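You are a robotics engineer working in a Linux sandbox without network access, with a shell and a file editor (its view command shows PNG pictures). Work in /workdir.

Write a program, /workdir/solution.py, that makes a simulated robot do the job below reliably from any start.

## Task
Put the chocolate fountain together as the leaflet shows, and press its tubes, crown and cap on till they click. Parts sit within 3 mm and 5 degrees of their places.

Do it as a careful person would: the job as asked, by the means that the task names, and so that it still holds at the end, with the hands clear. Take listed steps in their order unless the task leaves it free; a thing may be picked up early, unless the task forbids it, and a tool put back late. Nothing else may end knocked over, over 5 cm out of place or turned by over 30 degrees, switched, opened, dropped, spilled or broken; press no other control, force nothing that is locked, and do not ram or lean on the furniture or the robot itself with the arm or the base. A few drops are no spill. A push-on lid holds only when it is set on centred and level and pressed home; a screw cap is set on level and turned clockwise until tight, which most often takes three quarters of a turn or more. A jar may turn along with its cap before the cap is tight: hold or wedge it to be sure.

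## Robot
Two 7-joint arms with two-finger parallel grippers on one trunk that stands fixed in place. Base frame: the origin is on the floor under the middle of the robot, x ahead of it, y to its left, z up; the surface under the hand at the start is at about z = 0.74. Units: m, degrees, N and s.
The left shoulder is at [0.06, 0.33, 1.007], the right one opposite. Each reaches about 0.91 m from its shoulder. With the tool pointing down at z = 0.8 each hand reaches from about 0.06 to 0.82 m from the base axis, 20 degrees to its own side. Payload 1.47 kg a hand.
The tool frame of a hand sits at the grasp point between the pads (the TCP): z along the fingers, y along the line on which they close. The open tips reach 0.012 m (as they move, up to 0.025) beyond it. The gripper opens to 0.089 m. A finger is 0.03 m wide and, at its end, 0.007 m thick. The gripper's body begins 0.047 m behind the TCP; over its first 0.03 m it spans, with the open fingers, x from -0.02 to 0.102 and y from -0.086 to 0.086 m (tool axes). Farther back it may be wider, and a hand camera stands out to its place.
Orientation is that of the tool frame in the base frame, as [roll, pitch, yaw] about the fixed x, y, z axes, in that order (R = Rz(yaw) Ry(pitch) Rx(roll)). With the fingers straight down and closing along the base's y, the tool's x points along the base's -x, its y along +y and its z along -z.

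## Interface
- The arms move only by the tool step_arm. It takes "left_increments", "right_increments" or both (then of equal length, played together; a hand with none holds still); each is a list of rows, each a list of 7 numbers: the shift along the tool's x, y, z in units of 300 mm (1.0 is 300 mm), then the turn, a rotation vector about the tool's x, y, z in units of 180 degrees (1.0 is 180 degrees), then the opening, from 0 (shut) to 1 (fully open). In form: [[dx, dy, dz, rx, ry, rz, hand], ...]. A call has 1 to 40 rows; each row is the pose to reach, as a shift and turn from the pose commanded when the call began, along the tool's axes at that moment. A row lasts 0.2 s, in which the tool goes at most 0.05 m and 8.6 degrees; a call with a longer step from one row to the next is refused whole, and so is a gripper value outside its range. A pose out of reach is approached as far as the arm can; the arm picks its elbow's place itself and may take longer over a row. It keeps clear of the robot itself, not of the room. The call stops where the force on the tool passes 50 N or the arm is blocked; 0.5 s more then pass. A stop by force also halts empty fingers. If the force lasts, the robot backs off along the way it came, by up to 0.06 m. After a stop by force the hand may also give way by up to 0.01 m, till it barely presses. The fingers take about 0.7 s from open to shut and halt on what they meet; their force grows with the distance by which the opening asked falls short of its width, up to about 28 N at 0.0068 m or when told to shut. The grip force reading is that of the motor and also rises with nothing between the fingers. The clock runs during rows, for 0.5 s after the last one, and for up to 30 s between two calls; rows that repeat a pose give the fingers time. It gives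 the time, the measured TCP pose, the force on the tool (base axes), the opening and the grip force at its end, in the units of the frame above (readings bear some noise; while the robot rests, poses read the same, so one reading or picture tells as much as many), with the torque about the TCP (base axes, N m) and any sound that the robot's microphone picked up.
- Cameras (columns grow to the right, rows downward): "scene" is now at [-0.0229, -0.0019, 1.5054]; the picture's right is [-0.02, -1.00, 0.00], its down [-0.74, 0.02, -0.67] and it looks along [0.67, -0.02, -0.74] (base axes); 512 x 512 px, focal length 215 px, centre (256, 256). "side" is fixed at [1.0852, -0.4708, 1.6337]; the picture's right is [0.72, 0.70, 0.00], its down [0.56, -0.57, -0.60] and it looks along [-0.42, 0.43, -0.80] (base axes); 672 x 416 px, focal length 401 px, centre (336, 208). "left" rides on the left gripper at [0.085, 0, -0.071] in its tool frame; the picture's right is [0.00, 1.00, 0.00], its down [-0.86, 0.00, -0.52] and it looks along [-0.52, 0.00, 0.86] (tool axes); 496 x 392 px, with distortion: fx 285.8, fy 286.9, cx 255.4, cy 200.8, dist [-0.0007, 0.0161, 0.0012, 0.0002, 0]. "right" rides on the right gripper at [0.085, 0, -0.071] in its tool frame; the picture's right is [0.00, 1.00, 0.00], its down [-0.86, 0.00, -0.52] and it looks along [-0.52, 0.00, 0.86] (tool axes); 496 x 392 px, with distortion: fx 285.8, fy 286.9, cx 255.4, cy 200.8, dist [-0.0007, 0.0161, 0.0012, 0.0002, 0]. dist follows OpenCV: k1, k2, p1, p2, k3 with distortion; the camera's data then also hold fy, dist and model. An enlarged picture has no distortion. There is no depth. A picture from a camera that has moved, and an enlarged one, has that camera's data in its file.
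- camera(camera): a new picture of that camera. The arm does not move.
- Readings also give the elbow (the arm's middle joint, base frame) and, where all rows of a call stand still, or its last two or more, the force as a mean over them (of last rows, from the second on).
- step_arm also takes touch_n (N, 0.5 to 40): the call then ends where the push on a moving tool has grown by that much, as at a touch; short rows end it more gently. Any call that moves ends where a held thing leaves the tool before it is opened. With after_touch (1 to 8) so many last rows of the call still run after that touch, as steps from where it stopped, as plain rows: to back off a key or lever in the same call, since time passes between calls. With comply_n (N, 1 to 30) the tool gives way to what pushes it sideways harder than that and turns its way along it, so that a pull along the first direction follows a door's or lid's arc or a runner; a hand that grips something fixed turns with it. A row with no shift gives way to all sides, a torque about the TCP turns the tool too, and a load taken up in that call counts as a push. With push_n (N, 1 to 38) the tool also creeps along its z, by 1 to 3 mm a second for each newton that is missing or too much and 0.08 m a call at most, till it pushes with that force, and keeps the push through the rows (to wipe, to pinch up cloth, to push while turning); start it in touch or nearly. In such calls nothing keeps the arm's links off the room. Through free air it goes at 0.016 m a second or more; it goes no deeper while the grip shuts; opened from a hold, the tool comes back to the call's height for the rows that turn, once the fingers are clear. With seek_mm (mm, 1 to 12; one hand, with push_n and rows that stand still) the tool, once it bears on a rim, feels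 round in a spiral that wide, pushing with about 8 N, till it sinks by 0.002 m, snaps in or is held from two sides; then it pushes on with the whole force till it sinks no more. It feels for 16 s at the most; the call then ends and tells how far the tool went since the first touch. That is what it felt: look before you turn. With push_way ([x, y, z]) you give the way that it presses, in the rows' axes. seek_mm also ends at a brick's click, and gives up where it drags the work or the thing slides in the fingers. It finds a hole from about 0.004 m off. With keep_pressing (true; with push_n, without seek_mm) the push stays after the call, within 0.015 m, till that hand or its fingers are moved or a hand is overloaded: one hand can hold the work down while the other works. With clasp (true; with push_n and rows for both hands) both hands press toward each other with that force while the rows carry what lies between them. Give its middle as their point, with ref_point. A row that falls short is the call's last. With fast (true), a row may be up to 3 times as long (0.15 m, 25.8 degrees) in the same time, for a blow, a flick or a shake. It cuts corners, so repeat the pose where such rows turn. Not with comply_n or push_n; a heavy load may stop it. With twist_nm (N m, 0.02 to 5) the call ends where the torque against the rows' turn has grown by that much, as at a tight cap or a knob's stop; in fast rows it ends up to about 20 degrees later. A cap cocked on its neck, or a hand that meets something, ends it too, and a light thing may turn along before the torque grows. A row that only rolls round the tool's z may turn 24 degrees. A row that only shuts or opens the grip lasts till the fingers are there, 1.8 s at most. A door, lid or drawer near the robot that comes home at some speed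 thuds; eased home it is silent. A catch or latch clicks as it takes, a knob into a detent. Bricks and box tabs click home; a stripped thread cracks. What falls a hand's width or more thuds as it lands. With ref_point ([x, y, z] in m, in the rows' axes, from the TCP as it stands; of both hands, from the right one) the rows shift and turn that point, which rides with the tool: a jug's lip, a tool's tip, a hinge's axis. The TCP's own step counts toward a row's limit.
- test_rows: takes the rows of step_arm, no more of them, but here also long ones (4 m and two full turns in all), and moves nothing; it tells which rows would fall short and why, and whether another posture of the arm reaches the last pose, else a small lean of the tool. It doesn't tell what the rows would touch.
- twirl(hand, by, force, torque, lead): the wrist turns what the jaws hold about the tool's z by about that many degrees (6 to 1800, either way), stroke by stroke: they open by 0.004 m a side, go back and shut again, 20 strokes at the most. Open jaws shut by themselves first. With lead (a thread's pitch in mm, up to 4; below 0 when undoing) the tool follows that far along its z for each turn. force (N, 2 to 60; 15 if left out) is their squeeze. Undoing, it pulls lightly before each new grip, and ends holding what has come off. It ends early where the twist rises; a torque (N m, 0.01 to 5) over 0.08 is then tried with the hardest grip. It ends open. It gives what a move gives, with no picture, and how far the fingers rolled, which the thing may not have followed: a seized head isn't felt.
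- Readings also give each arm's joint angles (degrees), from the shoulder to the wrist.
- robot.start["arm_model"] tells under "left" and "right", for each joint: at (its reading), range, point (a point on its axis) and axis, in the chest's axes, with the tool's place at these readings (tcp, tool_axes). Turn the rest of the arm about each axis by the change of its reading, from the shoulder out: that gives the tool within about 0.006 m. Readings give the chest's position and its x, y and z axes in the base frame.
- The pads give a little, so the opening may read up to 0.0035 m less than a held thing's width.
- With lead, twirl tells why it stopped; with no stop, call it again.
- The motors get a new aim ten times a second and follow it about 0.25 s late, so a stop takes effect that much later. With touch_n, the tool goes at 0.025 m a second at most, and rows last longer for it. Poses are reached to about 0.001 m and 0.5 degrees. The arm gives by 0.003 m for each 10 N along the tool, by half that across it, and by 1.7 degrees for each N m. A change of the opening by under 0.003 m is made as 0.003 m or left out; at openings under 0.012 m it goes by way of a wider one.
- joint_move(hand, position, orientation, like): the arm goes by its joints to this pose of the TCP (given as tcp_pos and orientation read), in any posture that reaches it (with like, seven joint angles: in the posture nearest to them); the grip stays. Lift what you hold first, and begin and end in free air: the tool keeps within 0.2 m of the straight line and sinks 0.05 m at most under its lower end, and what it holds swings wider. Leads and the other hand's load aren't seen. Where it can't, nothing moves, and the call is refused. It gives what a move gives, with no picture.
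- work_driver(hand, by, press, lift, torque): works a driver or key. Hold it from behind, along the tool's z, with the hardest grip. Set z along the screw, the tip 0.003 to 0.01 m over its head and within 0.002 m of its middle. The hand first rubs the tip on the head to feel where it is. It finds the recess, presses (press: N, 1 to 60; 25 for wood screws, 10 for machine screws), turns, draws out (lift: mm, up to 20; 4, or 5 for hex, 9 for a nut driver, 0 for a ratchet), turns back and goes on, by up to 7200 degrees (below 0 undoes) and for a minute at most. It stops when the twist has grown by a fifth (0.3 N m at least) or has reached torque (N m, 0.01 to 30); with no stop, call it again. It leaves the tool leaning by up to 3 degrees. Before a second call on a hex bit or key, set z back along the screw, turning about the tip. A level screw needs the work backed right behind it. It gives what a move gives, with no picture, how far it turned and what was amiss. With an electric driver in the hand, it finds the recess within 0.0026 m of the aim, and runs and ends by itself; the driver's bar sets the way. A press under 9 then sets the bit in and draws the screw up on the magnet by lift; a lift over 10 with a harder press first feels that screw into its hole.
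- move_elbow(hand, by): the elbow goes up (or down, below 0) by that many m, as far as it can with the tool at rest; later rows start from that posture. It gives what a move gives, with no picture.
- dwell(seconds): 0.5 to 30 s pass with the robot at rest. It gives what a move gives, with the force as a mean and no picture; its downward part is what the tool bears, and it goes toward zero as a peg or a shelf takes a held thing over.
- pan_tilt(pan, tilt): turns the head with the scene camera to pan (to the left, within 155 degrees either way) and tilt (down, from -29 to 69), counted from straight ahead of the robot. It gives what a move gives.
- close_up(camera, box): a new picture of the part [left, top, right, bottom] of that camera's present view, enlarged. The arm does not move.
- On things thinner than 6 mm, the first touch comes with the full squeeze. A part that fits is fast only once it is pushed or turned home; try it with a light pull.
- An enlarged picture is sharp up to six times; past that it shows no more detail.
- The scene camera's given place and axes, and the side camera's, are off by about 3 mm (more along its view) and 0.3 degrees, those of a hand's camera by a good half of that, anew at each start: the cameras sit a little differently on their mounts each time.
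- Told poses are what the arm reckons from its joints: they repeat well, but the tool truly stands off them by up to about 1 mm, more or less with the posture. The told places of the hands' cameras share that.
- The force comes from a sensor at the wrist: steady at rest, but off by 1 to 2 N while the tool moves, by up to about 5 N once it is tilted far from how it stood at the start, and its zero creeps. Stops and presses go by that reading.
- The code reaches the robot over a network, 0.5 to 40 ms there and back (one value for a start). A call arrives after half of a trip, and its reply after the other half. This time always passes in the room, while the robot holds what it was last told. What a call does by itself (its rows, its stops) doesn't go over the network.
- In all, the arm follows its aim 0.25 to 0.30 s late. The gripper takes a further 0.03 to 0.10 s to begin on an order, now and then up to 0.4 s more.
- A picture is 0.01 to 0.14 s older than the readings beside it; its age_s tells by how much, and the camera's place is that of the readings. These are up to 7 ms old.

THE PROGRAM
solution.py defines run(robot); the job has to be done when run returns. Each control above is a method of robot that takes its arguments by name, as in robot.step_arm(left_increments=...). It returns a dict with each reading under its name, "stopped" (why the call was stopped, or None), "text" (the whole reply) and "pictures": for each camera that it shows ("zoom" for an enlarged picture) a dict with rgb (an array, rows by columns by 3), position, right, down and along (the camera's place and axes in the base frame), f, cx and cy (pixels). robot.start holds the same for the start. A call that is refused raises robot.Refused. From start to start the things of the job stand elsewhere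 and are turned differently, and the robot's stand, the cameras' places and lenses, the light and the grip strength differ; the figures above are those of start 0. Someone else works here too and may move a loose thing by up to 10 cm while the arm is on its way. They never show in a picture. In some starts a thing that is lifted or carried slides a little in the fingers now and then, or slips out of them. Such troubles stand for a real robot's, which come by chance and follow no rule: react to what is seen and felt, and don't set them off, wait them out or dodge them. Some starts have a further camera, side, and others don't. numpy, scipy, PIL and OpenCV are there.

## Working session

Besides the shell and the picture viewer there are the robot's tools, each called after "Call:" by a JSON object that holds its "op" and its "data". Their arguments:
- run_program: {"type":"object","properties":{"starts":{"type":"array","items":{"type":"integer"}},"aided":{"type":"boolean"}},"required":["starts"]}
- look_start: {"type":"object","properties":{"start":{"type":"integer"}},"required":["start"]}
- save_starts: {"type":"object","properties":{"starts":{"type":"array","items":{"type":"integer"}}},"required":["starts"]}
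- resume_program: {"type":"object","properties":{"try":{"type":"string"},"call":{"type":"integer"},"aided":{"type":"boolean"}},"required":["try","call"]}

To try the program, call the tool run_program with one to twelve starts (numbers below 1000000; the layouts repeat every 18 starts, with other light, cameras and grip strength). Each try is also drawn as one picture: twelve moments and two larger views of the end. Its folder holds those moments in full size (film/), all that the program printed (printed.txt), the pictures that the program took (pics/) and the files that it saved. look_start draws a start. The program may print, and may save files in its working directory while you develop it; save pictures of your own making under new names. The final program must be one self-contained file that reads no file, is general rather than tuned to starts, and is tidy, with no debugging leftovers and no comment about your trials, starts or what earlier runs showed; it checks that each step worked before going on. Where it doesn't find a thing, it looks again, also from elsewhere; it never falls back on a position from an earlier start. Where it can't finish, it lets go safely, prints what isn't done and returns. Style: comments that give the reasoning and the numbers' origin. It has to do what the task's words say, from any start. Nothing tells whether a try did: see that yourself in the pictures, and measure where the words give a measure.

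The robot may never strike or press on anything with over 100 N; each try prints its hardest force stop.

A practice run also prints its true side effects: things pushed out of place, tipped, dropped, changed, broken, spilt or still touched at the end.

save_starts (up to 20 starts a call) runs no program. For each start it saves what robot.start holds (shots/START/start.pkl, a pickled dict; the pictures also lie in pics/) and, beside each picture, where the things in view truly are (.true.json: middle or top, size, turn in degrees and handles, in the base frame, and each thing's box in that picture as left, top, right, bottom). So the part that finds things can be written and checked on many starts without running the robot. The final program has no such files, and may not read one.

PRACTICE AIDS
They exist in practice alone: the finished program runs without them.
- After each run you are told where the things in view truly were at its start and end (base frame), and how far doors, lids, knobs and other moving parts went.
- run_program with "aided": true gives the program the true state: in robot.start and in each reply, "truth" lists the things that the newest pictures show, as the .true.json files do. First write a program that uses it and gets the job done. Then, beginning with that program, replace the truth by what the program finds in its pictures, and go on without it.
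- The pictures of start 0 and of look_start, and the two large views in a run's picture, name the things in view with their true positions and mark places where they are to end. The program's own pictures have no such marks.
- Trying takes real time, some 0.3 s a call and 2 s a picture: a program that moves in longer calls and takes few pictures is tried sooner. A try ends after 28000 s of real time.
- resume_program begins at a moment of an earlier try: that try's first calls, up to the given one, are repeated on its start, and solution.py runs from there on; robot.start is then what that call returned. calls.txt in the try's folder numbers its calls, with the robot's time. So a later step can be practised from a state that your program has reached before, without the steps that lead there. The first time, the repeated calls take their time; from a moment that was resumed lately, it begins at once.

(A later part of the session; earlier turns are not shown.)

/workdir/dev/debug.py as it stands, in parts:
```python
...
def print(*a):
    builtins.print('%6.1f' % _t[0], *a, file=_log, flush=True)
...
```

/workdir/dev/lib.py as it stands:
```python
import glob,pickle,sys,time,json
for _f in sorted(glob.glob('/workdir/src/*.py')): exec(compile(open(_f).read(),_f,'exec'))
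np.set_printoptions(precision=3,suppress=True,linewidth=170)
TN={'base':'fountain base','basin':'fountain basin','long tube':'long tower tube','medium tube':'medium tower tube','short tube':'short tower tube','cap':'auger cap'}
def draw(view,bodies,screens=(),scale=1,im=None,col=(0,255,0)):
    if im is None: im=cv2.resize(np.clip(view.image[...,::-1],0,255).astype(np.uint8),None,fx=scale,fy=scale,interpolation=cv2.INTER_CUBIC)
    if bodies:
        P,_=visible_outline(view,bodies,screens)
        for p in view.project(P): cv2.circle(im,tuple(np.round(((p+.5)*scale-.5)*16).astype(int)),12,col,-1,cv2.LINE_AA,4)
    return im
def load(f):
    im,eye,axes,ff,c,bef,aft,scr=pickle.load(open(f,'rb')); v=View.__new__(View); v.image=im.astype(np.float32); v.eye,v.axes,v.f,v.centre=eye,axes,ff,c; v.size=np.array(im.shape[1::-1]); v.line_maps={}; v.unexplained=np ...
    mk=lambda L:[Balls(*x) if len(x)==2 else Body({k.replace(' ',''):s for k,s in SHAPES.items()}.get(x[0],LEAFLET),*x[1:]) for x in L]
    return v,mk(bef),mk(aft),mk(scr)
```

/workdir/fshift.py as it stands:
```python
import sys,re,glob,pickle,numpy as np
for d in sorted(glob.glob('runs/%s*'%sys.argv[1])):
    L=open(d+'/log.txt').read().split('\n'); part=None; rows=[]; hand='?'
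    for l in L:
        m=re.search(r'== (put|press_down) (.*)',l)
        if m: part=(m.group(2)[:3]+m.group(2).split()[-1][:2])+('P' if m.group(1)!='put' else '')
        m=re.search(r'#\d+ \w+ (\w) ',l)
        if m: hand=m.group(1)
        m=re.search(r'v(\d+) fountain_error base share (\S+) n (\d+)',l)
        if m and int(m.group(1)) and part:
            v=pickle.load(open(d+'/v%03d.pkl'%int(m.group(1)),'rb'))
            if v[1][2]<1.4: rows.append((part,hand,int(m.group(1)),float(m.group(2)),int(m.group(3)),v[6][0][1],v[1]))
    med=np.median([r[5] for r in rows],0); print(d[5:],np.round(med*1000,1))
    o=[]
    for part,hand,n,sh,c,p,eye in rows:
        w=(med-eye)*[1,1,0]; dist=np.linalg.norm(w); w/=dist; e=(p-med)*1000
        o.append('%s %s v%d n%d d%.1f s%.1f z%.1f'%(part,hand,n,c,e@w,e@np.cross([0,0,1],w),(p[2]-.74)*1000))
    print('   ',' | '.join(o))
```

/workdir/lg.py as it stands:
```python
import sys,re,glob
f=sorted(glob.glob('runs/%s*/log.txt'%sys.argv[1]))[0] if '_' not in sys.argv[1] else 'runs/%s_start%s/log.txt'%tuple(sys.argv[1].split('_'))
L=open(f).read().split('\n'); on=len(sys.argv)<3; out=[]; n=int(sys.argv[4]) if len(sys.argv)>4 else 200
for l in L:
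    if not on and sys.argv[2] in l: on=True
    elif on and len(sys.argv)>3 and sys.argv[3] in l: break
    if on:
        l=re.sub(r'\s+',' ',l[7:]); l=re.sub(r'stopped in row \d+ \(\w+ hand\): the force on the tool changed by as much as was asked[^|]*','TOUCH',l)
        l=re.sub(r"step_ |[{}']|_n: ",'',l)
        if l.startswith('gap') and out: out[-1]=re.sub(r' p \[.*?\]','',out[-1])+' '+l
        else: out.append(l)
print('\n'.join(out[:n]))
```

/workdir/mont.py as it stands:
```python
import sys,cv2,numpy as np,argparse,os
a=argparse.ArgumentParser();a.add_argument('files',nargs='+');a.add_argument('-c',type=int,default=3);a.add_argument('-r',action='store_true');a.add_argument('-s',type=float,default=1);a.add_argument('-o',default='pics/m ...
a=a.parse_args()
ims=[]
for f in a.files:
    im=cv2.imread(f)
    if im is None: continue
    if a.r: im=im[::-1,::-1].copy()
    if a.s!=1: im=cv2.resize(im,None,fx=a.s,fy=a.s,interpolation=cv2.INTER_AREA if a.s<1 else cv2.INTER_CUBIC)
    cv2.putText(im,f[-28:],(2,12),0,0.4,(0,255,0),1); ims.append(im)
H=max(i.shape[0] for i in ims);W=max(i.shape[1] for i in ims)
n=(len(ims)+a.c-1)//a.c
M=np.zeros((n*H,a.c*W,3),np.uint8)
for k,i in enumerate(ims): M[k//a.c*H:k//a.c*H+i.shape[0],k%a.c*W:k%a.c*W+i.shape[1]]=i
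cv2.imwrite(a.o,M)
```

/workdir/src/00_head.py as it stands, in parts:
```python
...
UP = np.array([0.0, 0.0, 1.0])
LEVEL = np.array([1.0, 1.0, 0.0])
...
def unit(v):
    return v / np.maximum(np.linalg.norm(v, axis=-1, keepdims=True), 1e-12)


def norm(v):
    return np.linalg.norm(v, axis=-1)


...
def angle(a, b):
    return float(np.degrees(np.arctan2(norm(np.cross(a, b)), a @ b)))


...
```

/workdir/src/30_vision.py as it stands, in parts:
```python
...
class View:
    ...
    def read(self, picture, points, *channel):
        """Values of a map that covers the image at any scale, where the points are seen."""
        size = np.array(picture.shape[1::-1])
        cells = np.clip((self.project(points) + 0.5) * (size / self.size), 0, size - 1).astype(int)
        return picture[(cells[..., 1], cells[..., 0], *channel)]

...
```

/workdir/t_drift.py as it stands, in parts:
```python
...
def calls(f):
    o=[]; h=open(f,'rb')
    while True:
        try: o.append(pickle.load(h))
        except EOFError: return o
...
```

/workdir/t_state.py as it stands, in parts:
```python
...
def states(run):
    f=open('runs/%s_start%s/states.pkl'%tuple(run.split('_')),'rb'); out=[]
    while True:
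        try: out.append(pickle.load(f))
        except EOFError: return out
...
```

Call:
{"op": "run_program", "data": {"starts": [216,217,218,219,220,221]}}

```text
start 216: the program ran to its end; ended at 941 s after 695 calls; force stops 0; side effects: none; picture: runs/027_start216/film.png
truly, at the start (base frame, m): fountain base middle [0.497, 0.004, 0.802], turned 86.0 degrees; fountain basin middle [0.547, 0.324, 0.758], turned 26.0 degrees; auger middle [0.776, -0.17, 0.873], turned -127.0 degrees; large tier middle [0.606, -0.182, 0.759], turned -95.0 degrees; medium tier middle [0.449, -0.391, 0.757], turned 136.0 degrees; small tier middle [0.675, -0.34, 0.756], turned -98.0 degrees; long tower tube middle [0.781, 0.412, 0.768], turned 42.0 degrees; medium tower tube middle [0.676, 0.068, 0.766], turned 179.0 degrees; short tower tube middle [0.728, 0.183, 0.762], turned 151.0 degrees; crown middle [0.779, -0.406, 0.756], turned -84.0 degrees; auger cap middle [0.459, -0.106, 0.749], turned 175.0 degrees
truly, at the end (base frame, m): fountain base middle [0.497, 0.004, 0.802], turned 86.0 degrees; fountain basin middle [0.497, 0.004, 0.838], turned -17.0 degrees; auger middle [0.497, 0.004, 0.944], turned -116.0 degrees; large tier middle [0.498, 0.004, 0.877], turned 0.0 degrees; medium tier middle [0.449, -0.391, 0.757], turned 136.0 degrees; small tier middle [0.675, -0.34, 0.756], turned -98.0 degrees; long tower tube middle [0.497, 0.004, 0.87], turned -150.0 degrees; medium tower tube middle [0.67, 0.033, 0.766], turned -101.0 degrees; short tower tube middle [0.728, 0.183, 0.762], turned 151.0 degrees; crown middle [0.779, -0.406, 0.756], turned -84.0 degrees; auger cap middle [0.42, -0.19, 0.749], turned 45.0 degrees
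t 941 cpu 305 clicks 1 seeks 2 !! put the large tier sits badly in the hand; !! pick the medium tube isn't to be seen; !! pick the medium tube isn't where it was; !! pick the medium tube isn't where it was; !! press_down the medium tube doesn't sit in its place; !! pick the medium tube isn't where it was; !! pick the medium tube isn't where it was; Stopped: the medium tube isn't where it was.; Not done: medium tube, medium tier, short tube, small tier, crown, cap.

start 217: the program ran to its end; ended at 557 s after 385 calls; force stops 0; side effects: none; picture: runs/027_start217/film.png
truly, at the start (base frame, m): fountain base middle [0.538, -0.014, 0.802], turned -180.0 degrees; fountain basin middle [0.6, 0.2, 0.758], turned -90.0 degrees; auger middle [0.737, -0.208, 0.873], turned -107.0 degrees; large tier middle [0.523, -0.2, 0.759], turned -74.0 degrees; medium tier middle [0.502, -0.516, 0.757], turned -122.0 degrees; small tier middle [0.809, -0.344, 0.756], turned -58.0 degrees; long tower tube middle [0.693, 0.03, 0.768], turned 76.0 degrees; medium tower tube middle [0.76, 0.251, 0.766], turned -166.0 degrees; short tower tube middle [0.737, 0.391, 0.762], turned -159.0 degrees; crown middle [0.785, -0.505, 0.756], turned -114.0 degrees; auger cap middle [0.682, -0.048, 0.749], turned 99.0 degrees
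truly, at the end (base frame, m): fountain base middle [0.538, -0.014, 0.802], turned -180.0 degrees; fountain basin middle [0.538, -0.014, 0.838], turned -121.0 degrees; auger middle [0.538, -0.014, 0.944], turned -35.0 degrees; large tier middle [0.538, -0.014, 0.877], turned -98.0 degrees; medium tier middle [0.502, -0.516, 0.757], turned -122.0 degrees; small tier middle [0.809, -0.344, 0.756], turned -58.0 degrees; long tower tube middle [0.538, -0.014, 0.87], turned -126.0 degrees; medium tower tube middle [0.759, 0.257, 0.766], turned 144.0 degrees; short tower tube middle [0.737, 0.391, 0.762], turned -159.0 degrees; crown middle [0.785, -0.505, 0.756], turned -114.0 degrees; auger cap middle [0.682, -0.048, 0.749], turned 99.0 degrees
t 557 cpu 166 clicks 1 seeks 2 !! put the large tier sits badly in the hand; !! pick the medium tube has slipped out of the hand; !! pick the medium tube isn't where it was; !! pick the medium tube isn't where it was; !! pick the medium tube isn't where it was; !! pick the medium tube isn't where it was; !! pick the medium tube isn't where it was; Stopped: the medium tube isn't where it was.; Not done: medium tube, medium tier, short tube, small tier, crown, cap.

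start 218: the program ran to its end; ended at 679 s after 614 calls; force stops 0; side effects: choc basin was dropped, not set down; choc tube was dropped, not set down; choc tier was dropped, not set down; picture: runs/027_start218/film.png
truly, at the start (base frame, m): fountain base middle [0.418, 0.179, 0.802], turned 157.0 degrees; fountain basin middle [0.617, 0.456, 0.758], turned -91.0 degrees; auger middle [0.621, -0.124, 0.873], turned -91.0 degrees; large tier middle [0.431, -0.057, 0.759], turned -112.0 degrees; medium tier middle [0.442, -0.249, 0.757], turned -8.0 degrees; small tier middle [0.863, -0.145, 0.756], turned 29.0 degrees; long tower tube middle [0.798, 0.053, 0.768], turned -32.0 degrees; medium tower tube middle [0.593, 0.259, 0.766], turned 33.0 degrees; short tower tube middle [0.716, 0.264, 0.762], turned 151.0 degrees; crown middle [0.571, -0.414, 0.756], turned 127.0 degrees; auger cap middle [0.591, 0.053, 0.749], turned 159.0 degrees; auger stand middle [0.621, -0.124, 0.766], turned -91.0 degrees
truly, at the end (base frame, m): fountain base middle [0.418, 0.179, 0.802], turned 157.0 degrees; fountain basin middle [0.418, 0.178, 0.838], turned -126.0 degrees; auger middle [0.418, 0.179, 0.944], turned -60.0 degrees; large tier middle [0.698, -0.047, 0.771], turned 62.0 degrees; medium tier middle [0.442, -0.249, 0.757], turned -8.0 degrees; small tier middle [0.863, -0.145, 0.756], turned 29.0 degrees; long tower tube middle [0.418, 0.178, 0.87], turned -168.0 degrees; medium tower tube middle [0.733, 0.06, 0.765], turned -173.0 degrees; short tower tube middle [0.716, 0.264, 0.762], turned 151.0 degrees; crown middle [0.571, -0.414, 0.756], turned 127.0 degrees; auger cap middle [0.378, 0.037, 0.749], turned 147.0 degrees
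t 679 cpu 199 clicks 1 seeks 0 !! pick the basin isn't where it was; !! put the auger doesn't sit in its place; !! pick the hand met something on its way to the long tube; !! pick the large tier isn't to be seen; !! pick the large tier isn't to be seen; !! pick the large tier isn't to be seen; !! pick the large tier isn't to be seen; !! pick the large tier isn't to be seen; Stopped: the large tier isn't to be seen.; Not done: large tier, medium tube, medium tier, short tube, small tier, crown, cap.

start 219: the program ran to its end; ended at 373 s after 249 calls; force stops 0; side effects: none; picture: runs/027_start219/film.png
truly, at the start (base frame, m): fountain base middle [0.615, -0.019, 0.802], turned -92.0 degrees; fountain basin middle [0.556, 0.32, 0.758], turned 134.0 degrees; auger middle [0.708, -0.184, 0.873], turned -84.0 degrees; large tier middle [0.575, -0.2, 0.759], turned -90.0 degrees; medium tier middle [0.662, -0.432, 0.757], turned 95.0 degrees; small tier middle [0.805, -0.302, 0.756], turned 8.0 degrees; long tower tube middle [0.832, -0.109, 0.768], turned -59.0 degrees; medium tower tube middle [0.765, 0.226, 0.766], turned -118.0 degrees; short tower tube middle [0.746, 0.374, 0.762], turned 97.0 degrees; crown middle [0.431, -0.2, 0.756], turned 58.0 degrees; auger cap middle [0.689, 0.112, 0.749], turned 140.0 degrees; auger stand middle [0.708, -0.184, 0.766], turned -84.0 degrees
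truly, at the end (base frame, m): fountain base middle [0.615, -0.019, 0.802], turned -92.0 degrees; fountain basin middle [0.751, 0.127, 0.781], turned 88.0 degrees; auger middle [0.708, -0.184, 0.873], turned -84.0 degrees; large tier middle [0.575, -0.2, 0.759], turned -90.0 degrees; medium tier middle [0.662, -0.432, 0.757], turned 95.0 degrees; small tier middle [0.805, -0.302, 0.756], turned 8.0 degrees; long tower tube middle [0.832, -0.109, 0.768], turned -59.0 degrees; medium tower tube middle [0.809, 0.205, 0.765], turned -41.0 degrees; short tower tube middle [0.746, 0.374, 0.762], turned 97.0 degrees; crown middle [0.431, -0.2, 0.756], turned 58.0 degrees; auger cap middle [0.499, 0.182, 0.749], turned 133.0 degrees
t 373 cpu 214 clicks 0 seeks 0 !! pick the basin isn't to be seen; !! pick the basin isn't to be seen; !! pick the basin isn't to be seen; !! pick the basin isn't to be seen; !! pick the basin isn't to be seen; Stopped: the basin isn't to be seen.; Not done: basin, auger, long tube, large tier, medium tube, medium tier, short tube

start 220: the program ran to its end; ended at 620 s after 490 calls; force stops 0; side effects: none; picture: runs/027_start220/film.png
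truly, at the start (base frame, m): fountain base middle [0.578, 0.032, 0.802], turned -87.0 degrees; fountain basin middle [0.494, 0.346, 0.758], turned 161.0 degrees; auger middle [0.702, -0.123, 0.873], turned -113.0 degrees; large tier middle [0.475, -0.172, 0.759], turned -107.0 degrees; medium tier middle [0.592, -0.363, 0.757], turned 86.0 degrees; small tier middle [0.851, -0.094, 0.756], turned 98.0 degrees; long tower tube middle [0.735, 0.233, 0.768], turned 84.0 degrees; medium tower tube middle [0.802, 0.058, 0.766], turned -44.0 degrees; short tower tube middle [0.673, 0.316, 0.762], turned -131.0 degrees; crown middle [0.623, -0.503, 0.756], turned 21.0 degrees; auger cap middle [0.433, 0.077, 0.749], turned 148.0 degrees
truly, at the end (base frame, m): fountain base middle [0.578, 0.032, 0.802], turned -87.0 degrees; fountain basin middle [0.577, 0.032, 0.838], turned 130.0 degrees; auger middle [0.578, 0.032, 0.944], turned -74.0 degrees; large tier middle [0.578, 0.033, 0.877], turned -70.0 degrees; medium tier middle [0.592, -0.363, 0.757], turned 86.0 degrees; small tier middle [0.851, -0.094, 0.756], turned 98.0 degrees; long tower tube middle [0.577, 0.032, 0.87], turned 17.0 degrees; medium tower tube middle [0.765, -0.044, 0.766], turned -167.0 degrees; short tower tube middle [0.673, 0.316, 0.762], turned -131.0 degrees; crown middle [0.623, -0.503, 0.756], turned 21.0 degrees; auger cap middle [0.433, 0.077, 0.749], turned 148.0 degrees
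t 620 cpu 156 clicks 1 seeks 0 !! pick the medium tube isn't to be seen; !! pick the medium tube isn't where it was; !! pick the medium tube isn't where it was; !! pick the medium tube isn't where it was; !! pick the medium tube isn't where it was; Stopped: the medium tube isn't where it was.; Not done: medium tube, medium tier, short tube, small tier, crown, cap.

start 221: the program ran to its end; ended at 565 s after 440 calls; force stops 0; side effects: none; picture: runs/027_start221/film.png
truly, at the start (base frame, m): fountain base middle [0.543, 0.058, 0.802], turned -89.0 degrees; fountain basin middle [0.515, 0.285, 0.758], turned 110.0 degrees; auger middle [0.709, -0.112, 0.873], turned -119.0 degrees; large tier middle [0.389, -0.14, 0.759], turned 39.0 degrees; medium tier middle [0.404, -0.354, 0.757], turned 9.0 degrees; small tier middle [0.803, -0.283, 0.756], turned 167.0 degrees; long tower tube middle [0.697, 0.121, 0.768], turned 78.0 degrees; medium tower tube middle [0.72, -0.001, 0.766], turned -20.0 degrees; short tower tube middle [0.747, 0.311, 0.762], turned -3.0 degrees; crown middle [0.599, -0.147, 0.756], turned 100.0 degrees; auger cap middle [0.685, 0.192, 0.749], turned 96.0 degrees; auger stand middle [0.709, -0.112, 0.766], turned -119.0 degrees
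truly, at the end (base frame, m): fountain base middle [0.543, 0.058, 0.802], turned -89.0 degrees; fountain basin middle [0.543, 0.058, 0.838], turned 81.0 degrees; auger middle [0.543, 0.058, 0.944], turned -78.0 degrees; large tier middle [0.543, 0.058, 0.877], turned 17.0 degrees; medium tier middle [0.404, -0.354, 0.757], turned 9.0 degrees; small tier middle [0.803, -0.283, 0.756], turned 167.0 degrees; long tower tube middle [0.543, 0.058, 0.87], turned 85.0 degrees; medium tower tube middle [0.629, -0.073, 0.766], turned 154.0 degrees; short tower tube middle [0.747, 0.311, 0.762], turned -3.0 degrees; crown middle [0.599, -0.147, 0.756], turned 100.0 degrees; auger cap middle [0.685, 0.192, 0.749], turned 96.0 degrees
t 565 cpu 157 clicks 1 seeks 0 !! pick the basin has slipped out of the hand; !! press_down the medium tube doesn't sit in its place; !! pick the medium tube isn't where it was; !! pick the medium tube isn't where it was; !! press_down the medium tube doesn't sit in its place; !! press_down the medium tube doesn't sit in its place; Stopped: the medium tube doesn't sit in its place.; Not done: medium tube, medium tier, short tube, small tier, crown, cap.
```

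```bash
cd /workdir && for s in 216 217 220 221; do echo "-- $s"; grep "mediumtube\|medium tube" runs/027_start$s/log.txt | awk '/DROP medium tube|tube has slipped/{on=1} on' | cut -c8-110 | head -14; done
```

```text
-- 216
-- 217
!! SETBACK in pick the medium tube has slipped out of the hand
  v0 see_on_fountain mediumtube share 0.08 n 247 shift [-0.1 -0.0 -3.7] turn 0.4
  v0 see_on_fountain mediumtube share 0.19 n 254 shift [-6.1 8.1 -18.4] turn 14.2
== pick medium tube
  v116 measure mediumtube share 0.30 n 264 shift [-3.1 1.7 2.1] turn 1.6
!! SETBACK in pick the medium tube isn't where it was
  v0 see_on_fountain mediumtube share 0.06 n 263 shift [-0.1 -0.3 -0.5] turn 1.1
  v0 see_on_fountain mediumtube share 0.20 n 259 shift [-7.4 8.2 -16.8] turn 14.7
== pick medium tube
  v118 measure mediumtube share 0.31 n 265 shift [-5.2 -0.3 -0.6] turn 0.8
!! SETBACK in pick the medium tube isn't where it was
  v0 see_on_fountain mediumtube share 0.08 n 261 shift [-0.1 -0.6 -0.4] turn 0.8
  v0 see_on_fountain mediumtube share 0.18 n 252 shift [-4.8 7.8 -18.7] turn 16.3
== pick medium tube
-- 220
== DROP medium tube
  v0 see_on_fountain mediumtube share 0.07 n 271 shift [0.0 0.3 3.5] turn 0.5
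  v0 see_on_fountain mediumtube share 0.15 n 250 shift [-5.8 -6.8 -12.5] turn 24.5
  v106 survey; missing ['medium tube']
  v0 see_on_fountain mediumtube share 0.08 n 158 shift [0.4 -0.4 0.3] turn 1.9
  v0 see_on_fountain mediumtube share 0.15 n 224 shift [10.9 10.1 -11.7] turn 19.0
  v107 survey; missing ['medium tube']
  v0 see_on_fountain mediumtube share 0.00 n 0 shift [0.0 0.0 0.0] turn 0.0
  v0 see_on_fountain mediumtube share 0.00 n 0 shift [0.0 0.0 0.0] turn 0.0
  v0 survey mediumtube share 0.12 n 251 shift [5.9 13.2 0.0] turn 13.3
  v109 survey; missing ['medium tube']
  v0 see_on_fountain mediumtube share 0.00 n 0 shift [0.0 0.0 0.0] turn 0.0
  v0 see_on_fountain mediumtube share 0.00 n 0 shift [0.0 0.0 0.0] turn 0.0
  v110 survey; missing ['medium tube']
-- 221
== DROP medium tube
  v0 see_on_fountain mediumtube share 0.07 n 247 shift [-0.1 -0.5 -3.8] turn 0.2
  v0 see_on_fountain mediumtube share 0.17 n 260 shift [-8.4 7.4 -16.3] turn 14.5
  v110 survey; missing ['medium tube']
  v0 see_on_fountain mediumtube share 0.42 n 31 shift [0.1 0.3 -0.3] turn 0.4
== press_down medium tube
  v115 see_on_fountain mediumtube share 0.13 n 235 shift [0.4 -0.3 -2.5] turn 1.0
  v116 see_on_fountain mediumtube share 0.19 n 216 shift [-10.5 -7.8 -9.9] turn 19.0
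!! SETBACK in press_down the medium tube doesn't sit in its place
  v0 see_on_fountain mediumtube share 0.06 n 246 shift [-0.1 -0.4 -4.4] turn 0.2
  v0 see_on_fountain mediumtube share 0.15 n 262 shift [-9.0 7.8 -14.5] turn 14.0
  v117 survey; missing ['medium tube']
  v0 see_on_fountain mediumtube share 0.23 n 38 shift [-0.4 -0.3 1.1] turn 0.8
  v0 see_on_fountain mediumtube share 0.70 n 25 shift [13.8 12.0 9.8] turn 9.3
```

```bash
cd /workdir && python3 mont.py -c 3 -s 0.5 runs/027_start217/v116*.jpg runs/027_start220/v10[78]*.jpg runs/027_start221/v11[12]*.jpg $(ls runs/027_start216/v*measure_mediumtube.jpg | tail -1); grep "mediumtube\|medium tube" runs/027_start216/log.txt | cut -c8-110 | head -14
```

```text
  v0 survey mediumtube share 0.70 n 273 shift [-1.1 -0.0 0.0] turn 0.2
  v0 survey mediumtube share 0.74 n 273 shift [-1.0 -0.0 0.0] turn 0.1
  v0 survey mediumtube share 0.19 n 135 shift [-2.4 -3.6 -0.0] turn 3.1
  v68 survey; missing ['medium tube']
  v69 survey; missing ['medium tube']
  v70 survey; missing ['medium tube']
  v71 survey; missing ['medium tube']
  v72 survey; missing ['medium tube']
  v102 survey; missing ['medium tube']
  v103 survey; missing ['medium tube']
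  v104 survey; missing ['medium tube']
  v105 survey; missing ['medium tube']
  v109 measure mediumtube share 0.16 n 225 shift [-13.7 11.2 -0.2] turn 3.8
  v0 survey mediumtube share 0.10 n 278 shift [1.9 -3.4 0.0] turn 0.2
```

View /workdir/pics/m.png

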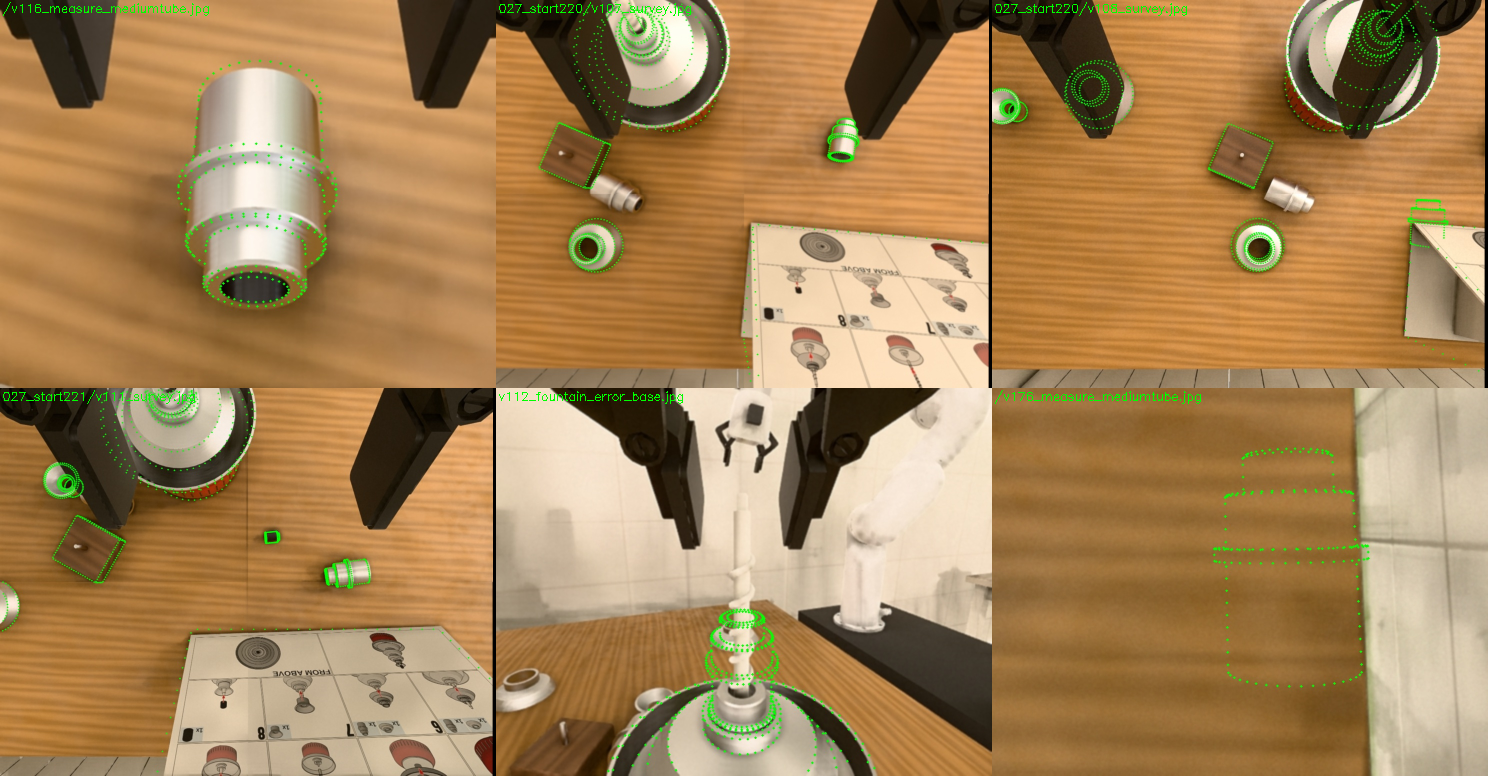

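```bash
cd /workdir && grep -B7 "sits badly" runs/027_start21[67]/log.txt | cut -c32-150; grep -B9 "auger doesn't sit" runs/027_start218/log.txt | cut -c8-150;  grep -B9 "met something" runs/027_start218/log.txt | cut -c8-150; grep -B2 "basin isn't where" runs/027_start218/log.txt | cut -c8-150; grep -B4 seek_mm runs/027_start21[67]/log.txt | cut -c32-190 | sed 's/stopped in.*/TOUCH/'
```

```text
7   v121 match largetier share 0.69 n 143 shift [-1.1 3.4 0.8] turn 15.8
1 #367 step_ r [6.0 -2.6 16.7] {'touch_n': 5} p [498.2 -1.3 920.4] F [0.5 0.5 0.1] w 58.4  stopped in row 3 (right hand
1 #368 step_ r [5.7 -1.1 14.5] {'touch_n': 5} p [498.3 -0.5 920.4] F [0.9 -0.3 -0.1] w 58.4  stopped in row 2 (right ha
2 #369 step_ r [0.0 0.0 0.0] {'push_n': 8, 'seek_mm': 4} p [497.0 -1.3 920.0] F [2.1 2.3 -0.5] w 58.4  the right tool w
2   v122 match largetier share 0.22 n 130 shift [-0.3 1.7 -0.6] turn 0.2
2   v123 match largetier share 0.81 n 144 shift [-0.5 1.7 1.5] turn 6.5
6 #371 step_ r [-130.7 -3.7 -162.0]  p [497.3 -1.7 1128.3] F [0.4 -0.1 -1.1] w 58.4  
6 !! SETBACK in put the large tier sits badly in the hand

7 #238 step_ r [8.3 -1.7 14.6] {'touch_n': 5} p [537.9 -20.1 919.3] F [0.4 -1.8 -1.7] w 58.0  stopped in row 2 (right h
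7 #239 step_ r [7.5 -1.8 13.6] {'touch_n': 5} p [538.1 -18.8 919.3] F [0.2 -2.4 -1.1] w 58.0  stopped in row 2 (right h
6 #240 step_ r [0.0 0.0 0.0] {'push_n': 8, 'seek_mm': 4} p [536.1 -20.4 919.7] F [1.7 0.3 -1.7] w 58.0  the right tool 
6   v98 match largetier share 0.22 n 128 shift [0.1 0.0 -0.8] turn 0.1
6   v99 match largetier share 0.85 n 142 shift [-0.4 2.0 0.4] turn 8.8
9 #242 step_ r [5.5 -3.1 16.0] {'touch_n': 5} p [536.2 -18.5 919.4] F [1.8 0.4 -1.4] w 58.0  stopped in row 2 (right ha
1 #243 step_ r [-136.5 -2.5 -158.1]  p [536.6 -18.8 1128.4] F [0.4 -0.7 -1.8] w 58.0  
1 !! SETBACK in put the large tier sits badly in the hand
  v68 fountain_error base share 0.74 n 162 shift [-0.6 0.1 0.6] turn 0.0
#189 step_ r [5.9 0.9 5.3] {'touch_n': 5} p [423.4 173.8 950.2] F [-0.1 -0.3 -0.4] w 17.7  
#190 step_ r [5.7 -0.1 6.0] {'touch_n': 5} p [422.9 174.7 941.3] F [0.0 -0.2 -0.5] w 17.7  
#191 step_ r [27.0 -0.1 25.8] {'touch_n': 5} p [422.8 174.3 908.0] F [-2.2 0.0 1.5] w 17.7  stopped in row 1 (right hand): the force on the too
== let_go
#192 step_ r [0.0 0.0 0.0]  p [423.2 173.6 907.9] F [0.1 -0.1 -0.2] w 29.3  
#193 step_ r [0.0 0.0 -100.0]  p [469.2 119.3 978.6] F [-0.3 -0.1 -0.4] w 29.3  
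  v69 see_on_fountain auger share 0.40 n 134 shift [0.0 -0.0 -2.8] turn 2.7
  v70 see_on_fountain auger share 0.41 n 140 shift [1.1 -1.4 -12.3] turn 2.4
!! SETBACK in put the auger doesn't sit in its place
#240 joint l dq 4  p [680.6 317.4 983.3] F [0.4 -0.4 -0.2] w 61.5 [-13 14 15 104 -5 40 -16] 
#241 joint l dq 0  p [742.8 129.4 863.1] F [0.4 -0.1 0.2] w 61.5 [-10 41 28 96 -10 18 -20] 
  v76 measure longtube share 0.74 n 256 shift [0.1 0.5 -1.4] turn 0.2
#243 joint l dq 0  p [742.9 130.4 864.0] F [0.4 -0.3 -0.1] w 61.5 [-10 40 28 96 -10 18 -20] 
#244 step_ l [-0.5 0.3 60.2] {'touch_n': 5} p [768.0 110.8 812.5] F [-0.1 -0.2 -0.4] w 61.5  
  v77 measure longtube share 0.69 n 205 shift [0.3 0.3 -2.3] turn 0.0
#246 step_ l [-0.1 -0.8 28.6] {'touch_n': 5} p [776.4 106.3 805.1] F [0.2 -0.2 0.0] w 61.5  stopped in row 1 (left hand): the force on the tool
#247 step_ l [0.0 0.0 0.0]  p [776.5 106.2 805.7] F [0.3 -0.3 0.0] w 61.5  
#248 step_ l [-3.2 0.7 -71.2]  p [741.9 130.4 863.8] F [0.2 0.0 -0.1] w 61.5  
!! SETBACK in pick the hand met something on its way to the long tube
#94 step_ l [0.0 0.0 0.0]  p [602.1 365.3 813.8] F [0.3 -0.2 0.3] w 54.8  
#95 step_ l [-0.3 -0.4 -59.7]  p [601.5 365.5 872.4] F [0.1 -0.2 -0.3] w 54.8  
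!! SETBACK in pick the basin isn't where it was
5 #361 step_ r [17.7 -0.1 18.2] {'touch_n': 5} p [498.9 -2.0 927.6] F [0.2 0.2 -1.0] w 58.9  TOUCH
4 #362 step_ r [15.4 -0.3 15.8] {'touch_n': 5} p [498.8 -2.1 925.2] F [0.4 0.2 -1.4] w 58.9  TOUCH
6 #363 step_ r [13.7 -0.5 14.2] {'touch_n': 5} p [499.2 -1.7 920.9] F [0.5 0.3 -0.2] w 58.9  TOUCH
5 #364 step_ r [10.8 0.1 11.0] {'touch_n': 5} p [499.2 -1.4 921.0] F [0.4 0.1 0.2] w 58.9  TOUCH
7 #365 step_ r [0.0 0.0 0.0] {'push_n': 8, 'seek_mm': 4} p [497.5 -4.4 921.6] F [1.4 4.0 0.1] w 58.9  the right tool went since the first touch: [-0.0016, -0.0
7   v120 match largetier share 0.09 n 124 shift [-0.8 1.9 4.0] turn 0.8
7   v121 match largetier share 0.69 n 143 shift [-1.1 3.4 0.8] turn 15.8
1 #367 step_ r [6.0 -2.6 16.7] {'touch_n': 5} p [498.2 -1.3 920.4] F [0.5 0.5 0.1] w 58.4  TOUCH
1 #368 step_ r [5.7 -1.1 14.5] {'touch_n': 5} p [498.3 -0.5 920.4] F [0.9 -0.3 -0.1] w 58.4  TOUCH
2 #369 step_ r [0.0 0.0 0.0] {'push_n': 8, 'seek_mm': 4} p [497.0 -1.3 920.0] F [2.1 2.3 -0.5] w 58.4  the right tool went since the first touch: [-0.0011, -0.

3 #231 step_ r [5.7 1.0 5.4] {'touch_n': 5} p [539.5 -21.2 938.8] F [0.6 -0.8 -1.7] w 58.9  
2 #232 step_ r [7.1 0.5 5.2] {'touch_n': 5} p [539.3 -22.2 929.0] F [0.5 -0.6 -1.8] w 58.9  
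3 #233 step_ r [19.4 0.2 15.8] {'touch_n': 5} p [539.8 -21.7 927.2] F [0.7 -0.7 -0.9] w 58.9  TOUCH
3 #234 step_ r [18.2 0.7 14.4] {'touch_n': 5} p [539.7 -21.9 927.2] F [0.5 -1.2 -0.5] w 58.9  TOUCH
2 #235 step_ r [0.0 0.0 0.0] {'push_n': 8, 'seek_mm': 4} p [538.2 -24.0 921.3] F [0.8 -1.1 -1.0] w 58.3  the right tool went since the first touch: [-0.0016, -

2   v97 match largetier share 0.79 n 131 shift [-1.0 4.1 1.4] turn 18.6
6 #237 step_ r [8.5 -2.2 16.8] {'touch_n': 5} p [538.2 -20.8 920.5] F [0.8 -0.6 0.3] w 58.3  TOUCH
7 #238 step_ r [8.3 -1.7 14.6] {'touch_n': 5} p [537.9 -20.1 919.3] F [0.4 -1.8 -1.7] w 58.0  TOUCH
7 #239 step_ r [7.5 -1.8 13.6] {'touch_n': 5} p [538.1 -18.8 919.3] F [0.2 -2.4 -1.1] w 58.0  TOUCH
6 #240 step_ r [0.0 0.0 0.0] {'push_n': 8, 'seek_mm': 4} p [536.1 -20.4 919.7] F [1.7 0.3 -1.7] w 58.0  the right tool went since the first touch: [-0.0019, -0
```

```bash
cd /workdir && python3 lg.py 027_216 '#352' '#362' | cut -c1-150;  python3 lg.py 027_217 '#222' '#234' | cut -c1-150; python3 fshift.py 027_start21[67]
```

```text
#222 joint r dq 2 p [622.7 -290.8 1138.6] F [0.5 -0.4 -2.1] w 58.9 [-19 12 4 89 53 85 77] 
#223 joint r dq 2 p [539.3 -22.1 1129.2] F [0.1 -0.6 -2.2] w 58.9 [-9 10 26 94 50 76 84] 
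 v89 match largetier share 0.69 n 83 shift [-0.3 0.5 0.1] turn 0.0
 v90 match largetier share 0.70 n 83 shift [-0.3 0.5 0.1] turn 0.0
 v91 fountain_error base share 0.80 n 519 shift [2.0 0.7 -0.5] turn 0.0
#226 r [3.3 -0.4 2.9] p [539.8 -21.1 1124.4] F [0.5 -0.7 -1.7] w 58.9 
#227 r [141.8 1.2 108.5] touch_n: 5 p [540.2 -22.1 945.8] F [0.4 -0.5 -1.8] w 58.9 
 v92 match largetier share 0.73 n 83 shift [0.5 -0.2 -0.1] turn 0.0
 v93 match largetier share 0.73 n 83 shift [0.5 -0.2 -0.1] turn 0.0
 v94 fountain_error base share 0.58 n 21 shift [-2.8 3.3 0.1] turn 0.0
 v95 fountain_error base share 0.77 n 38 shift [-2.8 3.3 -0.5] turn 0.0
#231 r [5.7 1.0 5.4] touch_n: 5 p [539.5 -21.2 938.8] F [0.6 -0.8 -1.7] w 58.9 
#232 r [7.1 0.5 5.2] touch_n: 5 p [539.3 -22.2 929.0] F [0.5 -0.6 -1.8] w 58.9 
#233 r [19.4 0.2 15.8] touch_n: 5 p [539.8 -21.7 927.2] F [0.7 -0.7 -0.9] w 58.9 TOUCH
027_start216 [497.6   3.  740.4]
    basba l v27 n12 d0.1 s1.0 z0.3 | basba l v28 n13 d0.9 s1.1 z-0.3 | augau r v60 n161 d-0.1 s0.2 z-0.2 | lontu l v95 n103 d-0.0 s-0.0 z0.4 | larti r v118 n20 d3.0 s0.7 z0.1 | larti r v119 n37 d0.1 s1.1 z0.1 | larti l v138 n17 d0.6 s-1.0 z0.0 | larti l v139 n35 d0.4 s-0.7 z0.6 | medtuP l v159 n483 d0.9 s0.5 z0.7 | medtuP l v160 n483 d0.9 s0.5 z0.7 | medtuP l v161 n310 d0.6 s0.3 z1.1 | medtuP l v162 n482 d0.8 s0.3 z1.0
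027_start217 [537.9 -14.4 740.5]
    basba l v20 n11 d2.0 s0.4 z-0.0 | basba l v21 n11 d2.0 s0.4 z-0.0 | augau l v53 n159 d1.3 s-0.5 z1.5 | lontu l v78 n113 d0.9 s0.6 z1.1 | larti r v94 n21 d3.3 s1.6 z0.1 | larti r v95 n38 d3.2 s1.6 z-0.5 | larti l v110 n14 d0.6 s-0.3 z1.0 | larti l v111 n26 d0.6 s-0.4 z1.3
```

```bash
cd /workdir && cat > /tmp/t.py <<'E'
exec(open('dev/lib.py').read())
def rd(f):
    f=open(f,'rb'); out=[]
    while True:
        try: out.append(pickle.load(f))
        except EOFError: return out
# where the carried part was thought to be once it had slid home, against the median of all parts; depth and side
for d in sorted(glob.glob('runs/025*')+glob.glob('runs/027_start21[67]')+glob.glob('runs/027_start22*')):
    S=rd(d+'/states.pkl'); C={c[0]:c for c in rd(d+'/calls.pkl')}; rows=[]; first=None
    for s in S:
        k=[i for i,a in enumerate(s[6]) if a[2]]
        if not k: continue
        q,w,l,h=s[6][k[0]]
        if s[0]=='put': first=h
        if s[0]=='let_go' and first is not None:
            c=C[max(n for n in C if n<=s[1])]; R=Rotation.from_euler('xyz',c[6],degrees=True).as_matrix(); p=np.array(c[5])+R@h[0]
            if norm((p-s[2]['base'][0])[:2])<.01 and p[2]<1.06:
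                a=unit(R@[-.52,0,.86]*LEVEL); rows.append((l,k[0],p,a,(R@(h[0]-first[0]))@a,angle(h[1][:,2],first[1][:,2])))
    med=np.median([r[2] for r in rows],0)
    print(d[5:],' | '.join('%s %s d%.1f s%.1f dr%.1f'%(l[:3]+l.split()[-1][:2],'lr'[k],(p-med)@a*1000,(p-med)@np.cross(UP,a)*1000,dr*1000) for l,k,p,a,dr,t in rows))
E
python3 /tmp/t.py; grep -A22 "DROP large tier" runs/027_start217/log.txt | head -0; python3 lg.py 027_217 '#208' '#222' | cut -c1-150
```

```text
025_start204 basba l d0.3 s-0.8 dr-0.2 | augau l d0.8 s-0.1 dr-0.1 | lontu r d-1.0 s-0.6 dr-0.1 | larti r d-0.2 s0.8 dr0.4 | medtu l d0.5 s0.1 dr-0.5 | medti r d-0.1 s0.1 dr-0.0 | shotu l d0.1 s-1.3 dr-0.1 | smati r d-0.5 s-0.5 dr-0.4 | crocr r d-0.5 s-0.2 dr-0.1 | capca r d-0.3 s0.2 dr0.1
025_start206 basba l d0.5 s0.3 dr-0.1 | augau l d1.2 s0.4 dr0.7 | lontu l d0.9 s-0.3 dr2.2 | larti l d0.6 s-0.1 dr2.2 | medtu r d0.9 s0.7 dr0.0 | medti r d-0.5 s-0.2 dr-1.0 | shotu r d0.1 s-0.6 dr-1.7 | smati r d-0.5 s-1.1 dr-0.1 | crocr r d-0.2 s-1.2 dr0.4 | capca l d1.6 s-0.6 dr0.2
025_start208 basba l d0.9 s0.3 dr0.2 | augau r d1.6 s-0.0 dr0.7 | lontu r d-0.1 s0.8 dr-0.4 | larti r d-1.0 s-0.4 dr-0.3 | medtu l d1.0 s-0.7 dr-0.3 | medti r d0.5 s-0.3 dr-0.4 | shotu l d0.1 s0.2 dr0.2 | smati l d1.5 s0.1 dr0.4 | crocr r d1.1 s-0.1 dr-0.2 | capca r d2.3 s0.2 dr0.1
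025_start210 basba r d2.5 s2.2 dr-0.1 | augau r d0.1 s-0.1 dr0.1 | lontu r d0.6 s0.0 dr0.2 | larti r d-0.1 s0.2 dr-0.4 | medtu l d0.7 s-0.9 dr1.5 | medti r d0.3 s0.0 dr-0.1 | shotu l d2.5 s-0.3 dr0.2 | smati r d0.2 s-0.4 dr-2.0 | crocr r d-0.2 s0.2 dr0.1 | capca r d0.6 s-0.4 dr1.0
025_start211 basba l d0.2 s-0.3 dr0.2 | augau r d0.7 s-0.3 dr0.2 | lontu l d1.1 s-1.0 dr-0.3 | larti l d0.8 s-0.2 dr0.3 | medtu l d0.9 s-0.1 dr0.0 | medti l d-0.3 s-0.4 dr-0.3 | shotu l d1.2 s0.6 dr0.7 | smati l d-0.3 s0.1 dr-0.2 | crocr l d0.1 s-0.0 dr-0.3 | capca l d-0.4 s0.7 dr0.1
025_start212 basba r d0.5 s0.3 dr0.2 | augau r d-0.1 s-0.0 dr1.2 | lontu r d0.8 s-0.1 dr0.3 | larti r d-0.0 s-0.0 dr-0.2 | medtu l d1.0 s-0.4 dr0.4 | medti r d-0.2 s0.0 dr-0.3 | shotu l d0.5 s0.5 dr0.2 | smati r d-0.1 s0.2 dr0.3 | crocr r d0.8 s-0.1 dr0.2 | capca l d-0.5 s-0.3 dr-0.3
025_start213 basba l d0.5 s-1.2 dr-0.3 | augau r d1.4 s-0.2 dr0.5 | lontu l d1.3 s-0.4 dr0.5 | larti r d-0.0 s-0.1 dr-0.3 | medtu l d1.1 s-0.4 dr-0.2 | medti r d0.1 s-0.2 dr0.1 | shotu l d1.0 s0.5 dr0.4 | smati r d2.4 s0.5 dr-0.1 | crocr r d1.5 s0.3 dr0.1 | capca r d0.4 s0.8 dr0.3
025_start214 basba l d0.9 s-0.4 dr0.1 | augau r d0.9 s-0.7 dr9.8 | lontu r d-0.4 s0.5 dr0.2 | larti r d-0.5 s-0.6 dr-0.1 | medtu l d-0.5 s0.0 dr-0.1 | medti r d1.2 s-1.2 dr1.1 | shotu l d1.5 s-0.3 dr-0.3 | smati r d1.2 s-0.6 dr0.2 | crocr r d0.7 s-0.1 dr0.2 | capca l d0.2 s-0.0 dr0.2
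025_start215 basba l d1.3 s-0.7 dr0.0 | augau r d0.9 s-0.1 dr-0.0 | lontu r d0.9 s-0.7 dr-0.0 | larti r d0.3 s-0.2 dr-0.1 | medtu l d1.3 s0.0 dr-0.1 | medti r d1.0 s-1.0 dr-0.1 | shotu r d-0.1 s0.4 dr-1.2 | smati r d0.5 s0.1 dr-0.3 | crocr r d0.4 s0.0 dr0.3 | capca l d0.8 s-0.0 dr-0.1
027_start216 basba l d0.5 s0.3 dr0.1 | augau r d-0.3 s-0.2 dr0.3 | lontu l d0.0 s-0.6 dr0.0 | larti l d-0.0 s0.4 dr-0.1
027_start217 basba l d1.6 s0.3 dr0.3 | augau l d1.0 s0.4 dr0.6 | lontu l d1.7 s-0.2 dr2.7 | larti l d0.1 s-0.4 dr0.1
027_start220 basba l d-0.1 s-0.8 dr0.0 | augau l d1.1 s0.2 dr1.3 | lontu l d0.0 s0.0 dr0.2 | larti r d-0.2 s-0.1 dr-0.1
027_start221 basba l d0.2 s0.2 dr-0.2 | augau l d0.6 s1.0 dr0.2 | lontu r d0.6 s-0.0 dr1.0 | larti r d-0.6 s0.3 dr-0.0
```

```bash
cd /workdir && grep -B32 "#361 " runs/027_start216/log.txt | grep -v joint | cut -c8-130; python3 mont.py -c 3 -s 0.5 runs/027_start216/v11[689]*.jpg runs/027_start217/v09[245]*.jpg
```

```text
  v0 survey cap share 0.46 n 163 shift [0.1 2.4 -0.1] turn 1.3
  v106 survey; missing []
== pick large tier
#337 step_ r [0.0 0.0 0.0]  p [499.7 -299.9 1120.2] F [-0.3 0.1 -0.2] w 72.0  
  v107 measure largetier share 0.92 n 154 shift [2.7 0.8 0.4] turn 0.2
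  v108 measure stand share 0.67 n 71 shift [1.5 -0.9 -0.9] turn 0.1
  v109 measure mediumtube share 0.16 n 225 shift [-13.7 11.2 -0.2] turn 3.8
#343 step_ r [-0.4 -0.3 60.0] {'touch_n': 5} p [648.9 -173.7 820.6] F [0.2 0.2 0.1] w 71.5  
  v110 measure largetier share 0.90 n 135 shift [-0.1 0.3 0.4] turn 0.2
#345 step_ r [0.6 -0.4 27.5] {'touch_n': 5} p [651.5 -155.3 800.1] F [-0.1 0.3 0.1] w 71.5  
#346 step_ r [-1.0 1.0 11.9] {'touch_n': 5} p [650.9 -146.0 792.8] F [0.3 -0.1 0.0] w 72.0  
#347 step_ r [0.0 0.0 0.0]  p [650.9 -146.2 792.7] F [0.3 0.1 0.1] w 58.9  
#348 step_ r [-56.9 0.5 -56.3]  p [650.4 -145.5 872.9] F [0.2 0.3 -1.7] w 58.9  
  v111 match largetier share 0.73 n 146 shift [0.3 -0.2 -0.0] turn 0.2
  v112 match largetier share 0.73 n 146 shift [0.3 -0.2 -0.0] turn 0.2
== put large tier
  v113 match largetier share 0.74 n 146 shift [0.0 -0.3 -0.1] turn 0.0
  v114 match largetier share 0.74 n 146 shift [0.0 -0.3 -0.1] turn 0.0
  v115 fountain_error base share 0.79 n 518 shift [-0.6 1.1 1.2] turn 0.0
#354 step_ r [1.7 -0.1 3.5]  p [499.1 -1.2 1126.8] F [0.5 0.4 -1.0] w 58.9  
#355 step_ r [127.6 -0.7 125.6] {'touch_n': 5} p [499.2 -1.1 947.7] F [0.3 0.3 -1.1] w 58.9  
  v116 match largetier share 0.68 n 141 shift [0.1 0.4 0.3] turn 0.0
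  v117 match largetier share 0.68 n 141 shift [0.1 0.4 0.3] turn 0.0
  v118 fountain_error base share 0.40 n 20 shift [-1.7 2.4 0.1] turn 0.0
  v119 fountain_error base share 0.44 n 37 shift [-1.1 -0.4 0.1] turn 0.0
#359 step_ r [6.0 0.3 5.6] {'touch_n': 5} p [498.4 -0.8 940.2] F [0.4 0.2 -1.1] w 58.9  
#360 step_ r [6.8 -0.3 5.5] {'touch_n': 5} p [499.1 -2.0 930.9] F [0.4 0.1 -1.0] w 58.9  
#361 step_ r [17.7 -0.1 18.2] {'touch_n': 5} p [498.9 -2.0 927.6] F [0.2 0.2 -1.0] w 58.9  stopped in row 1 (right hand): t
```

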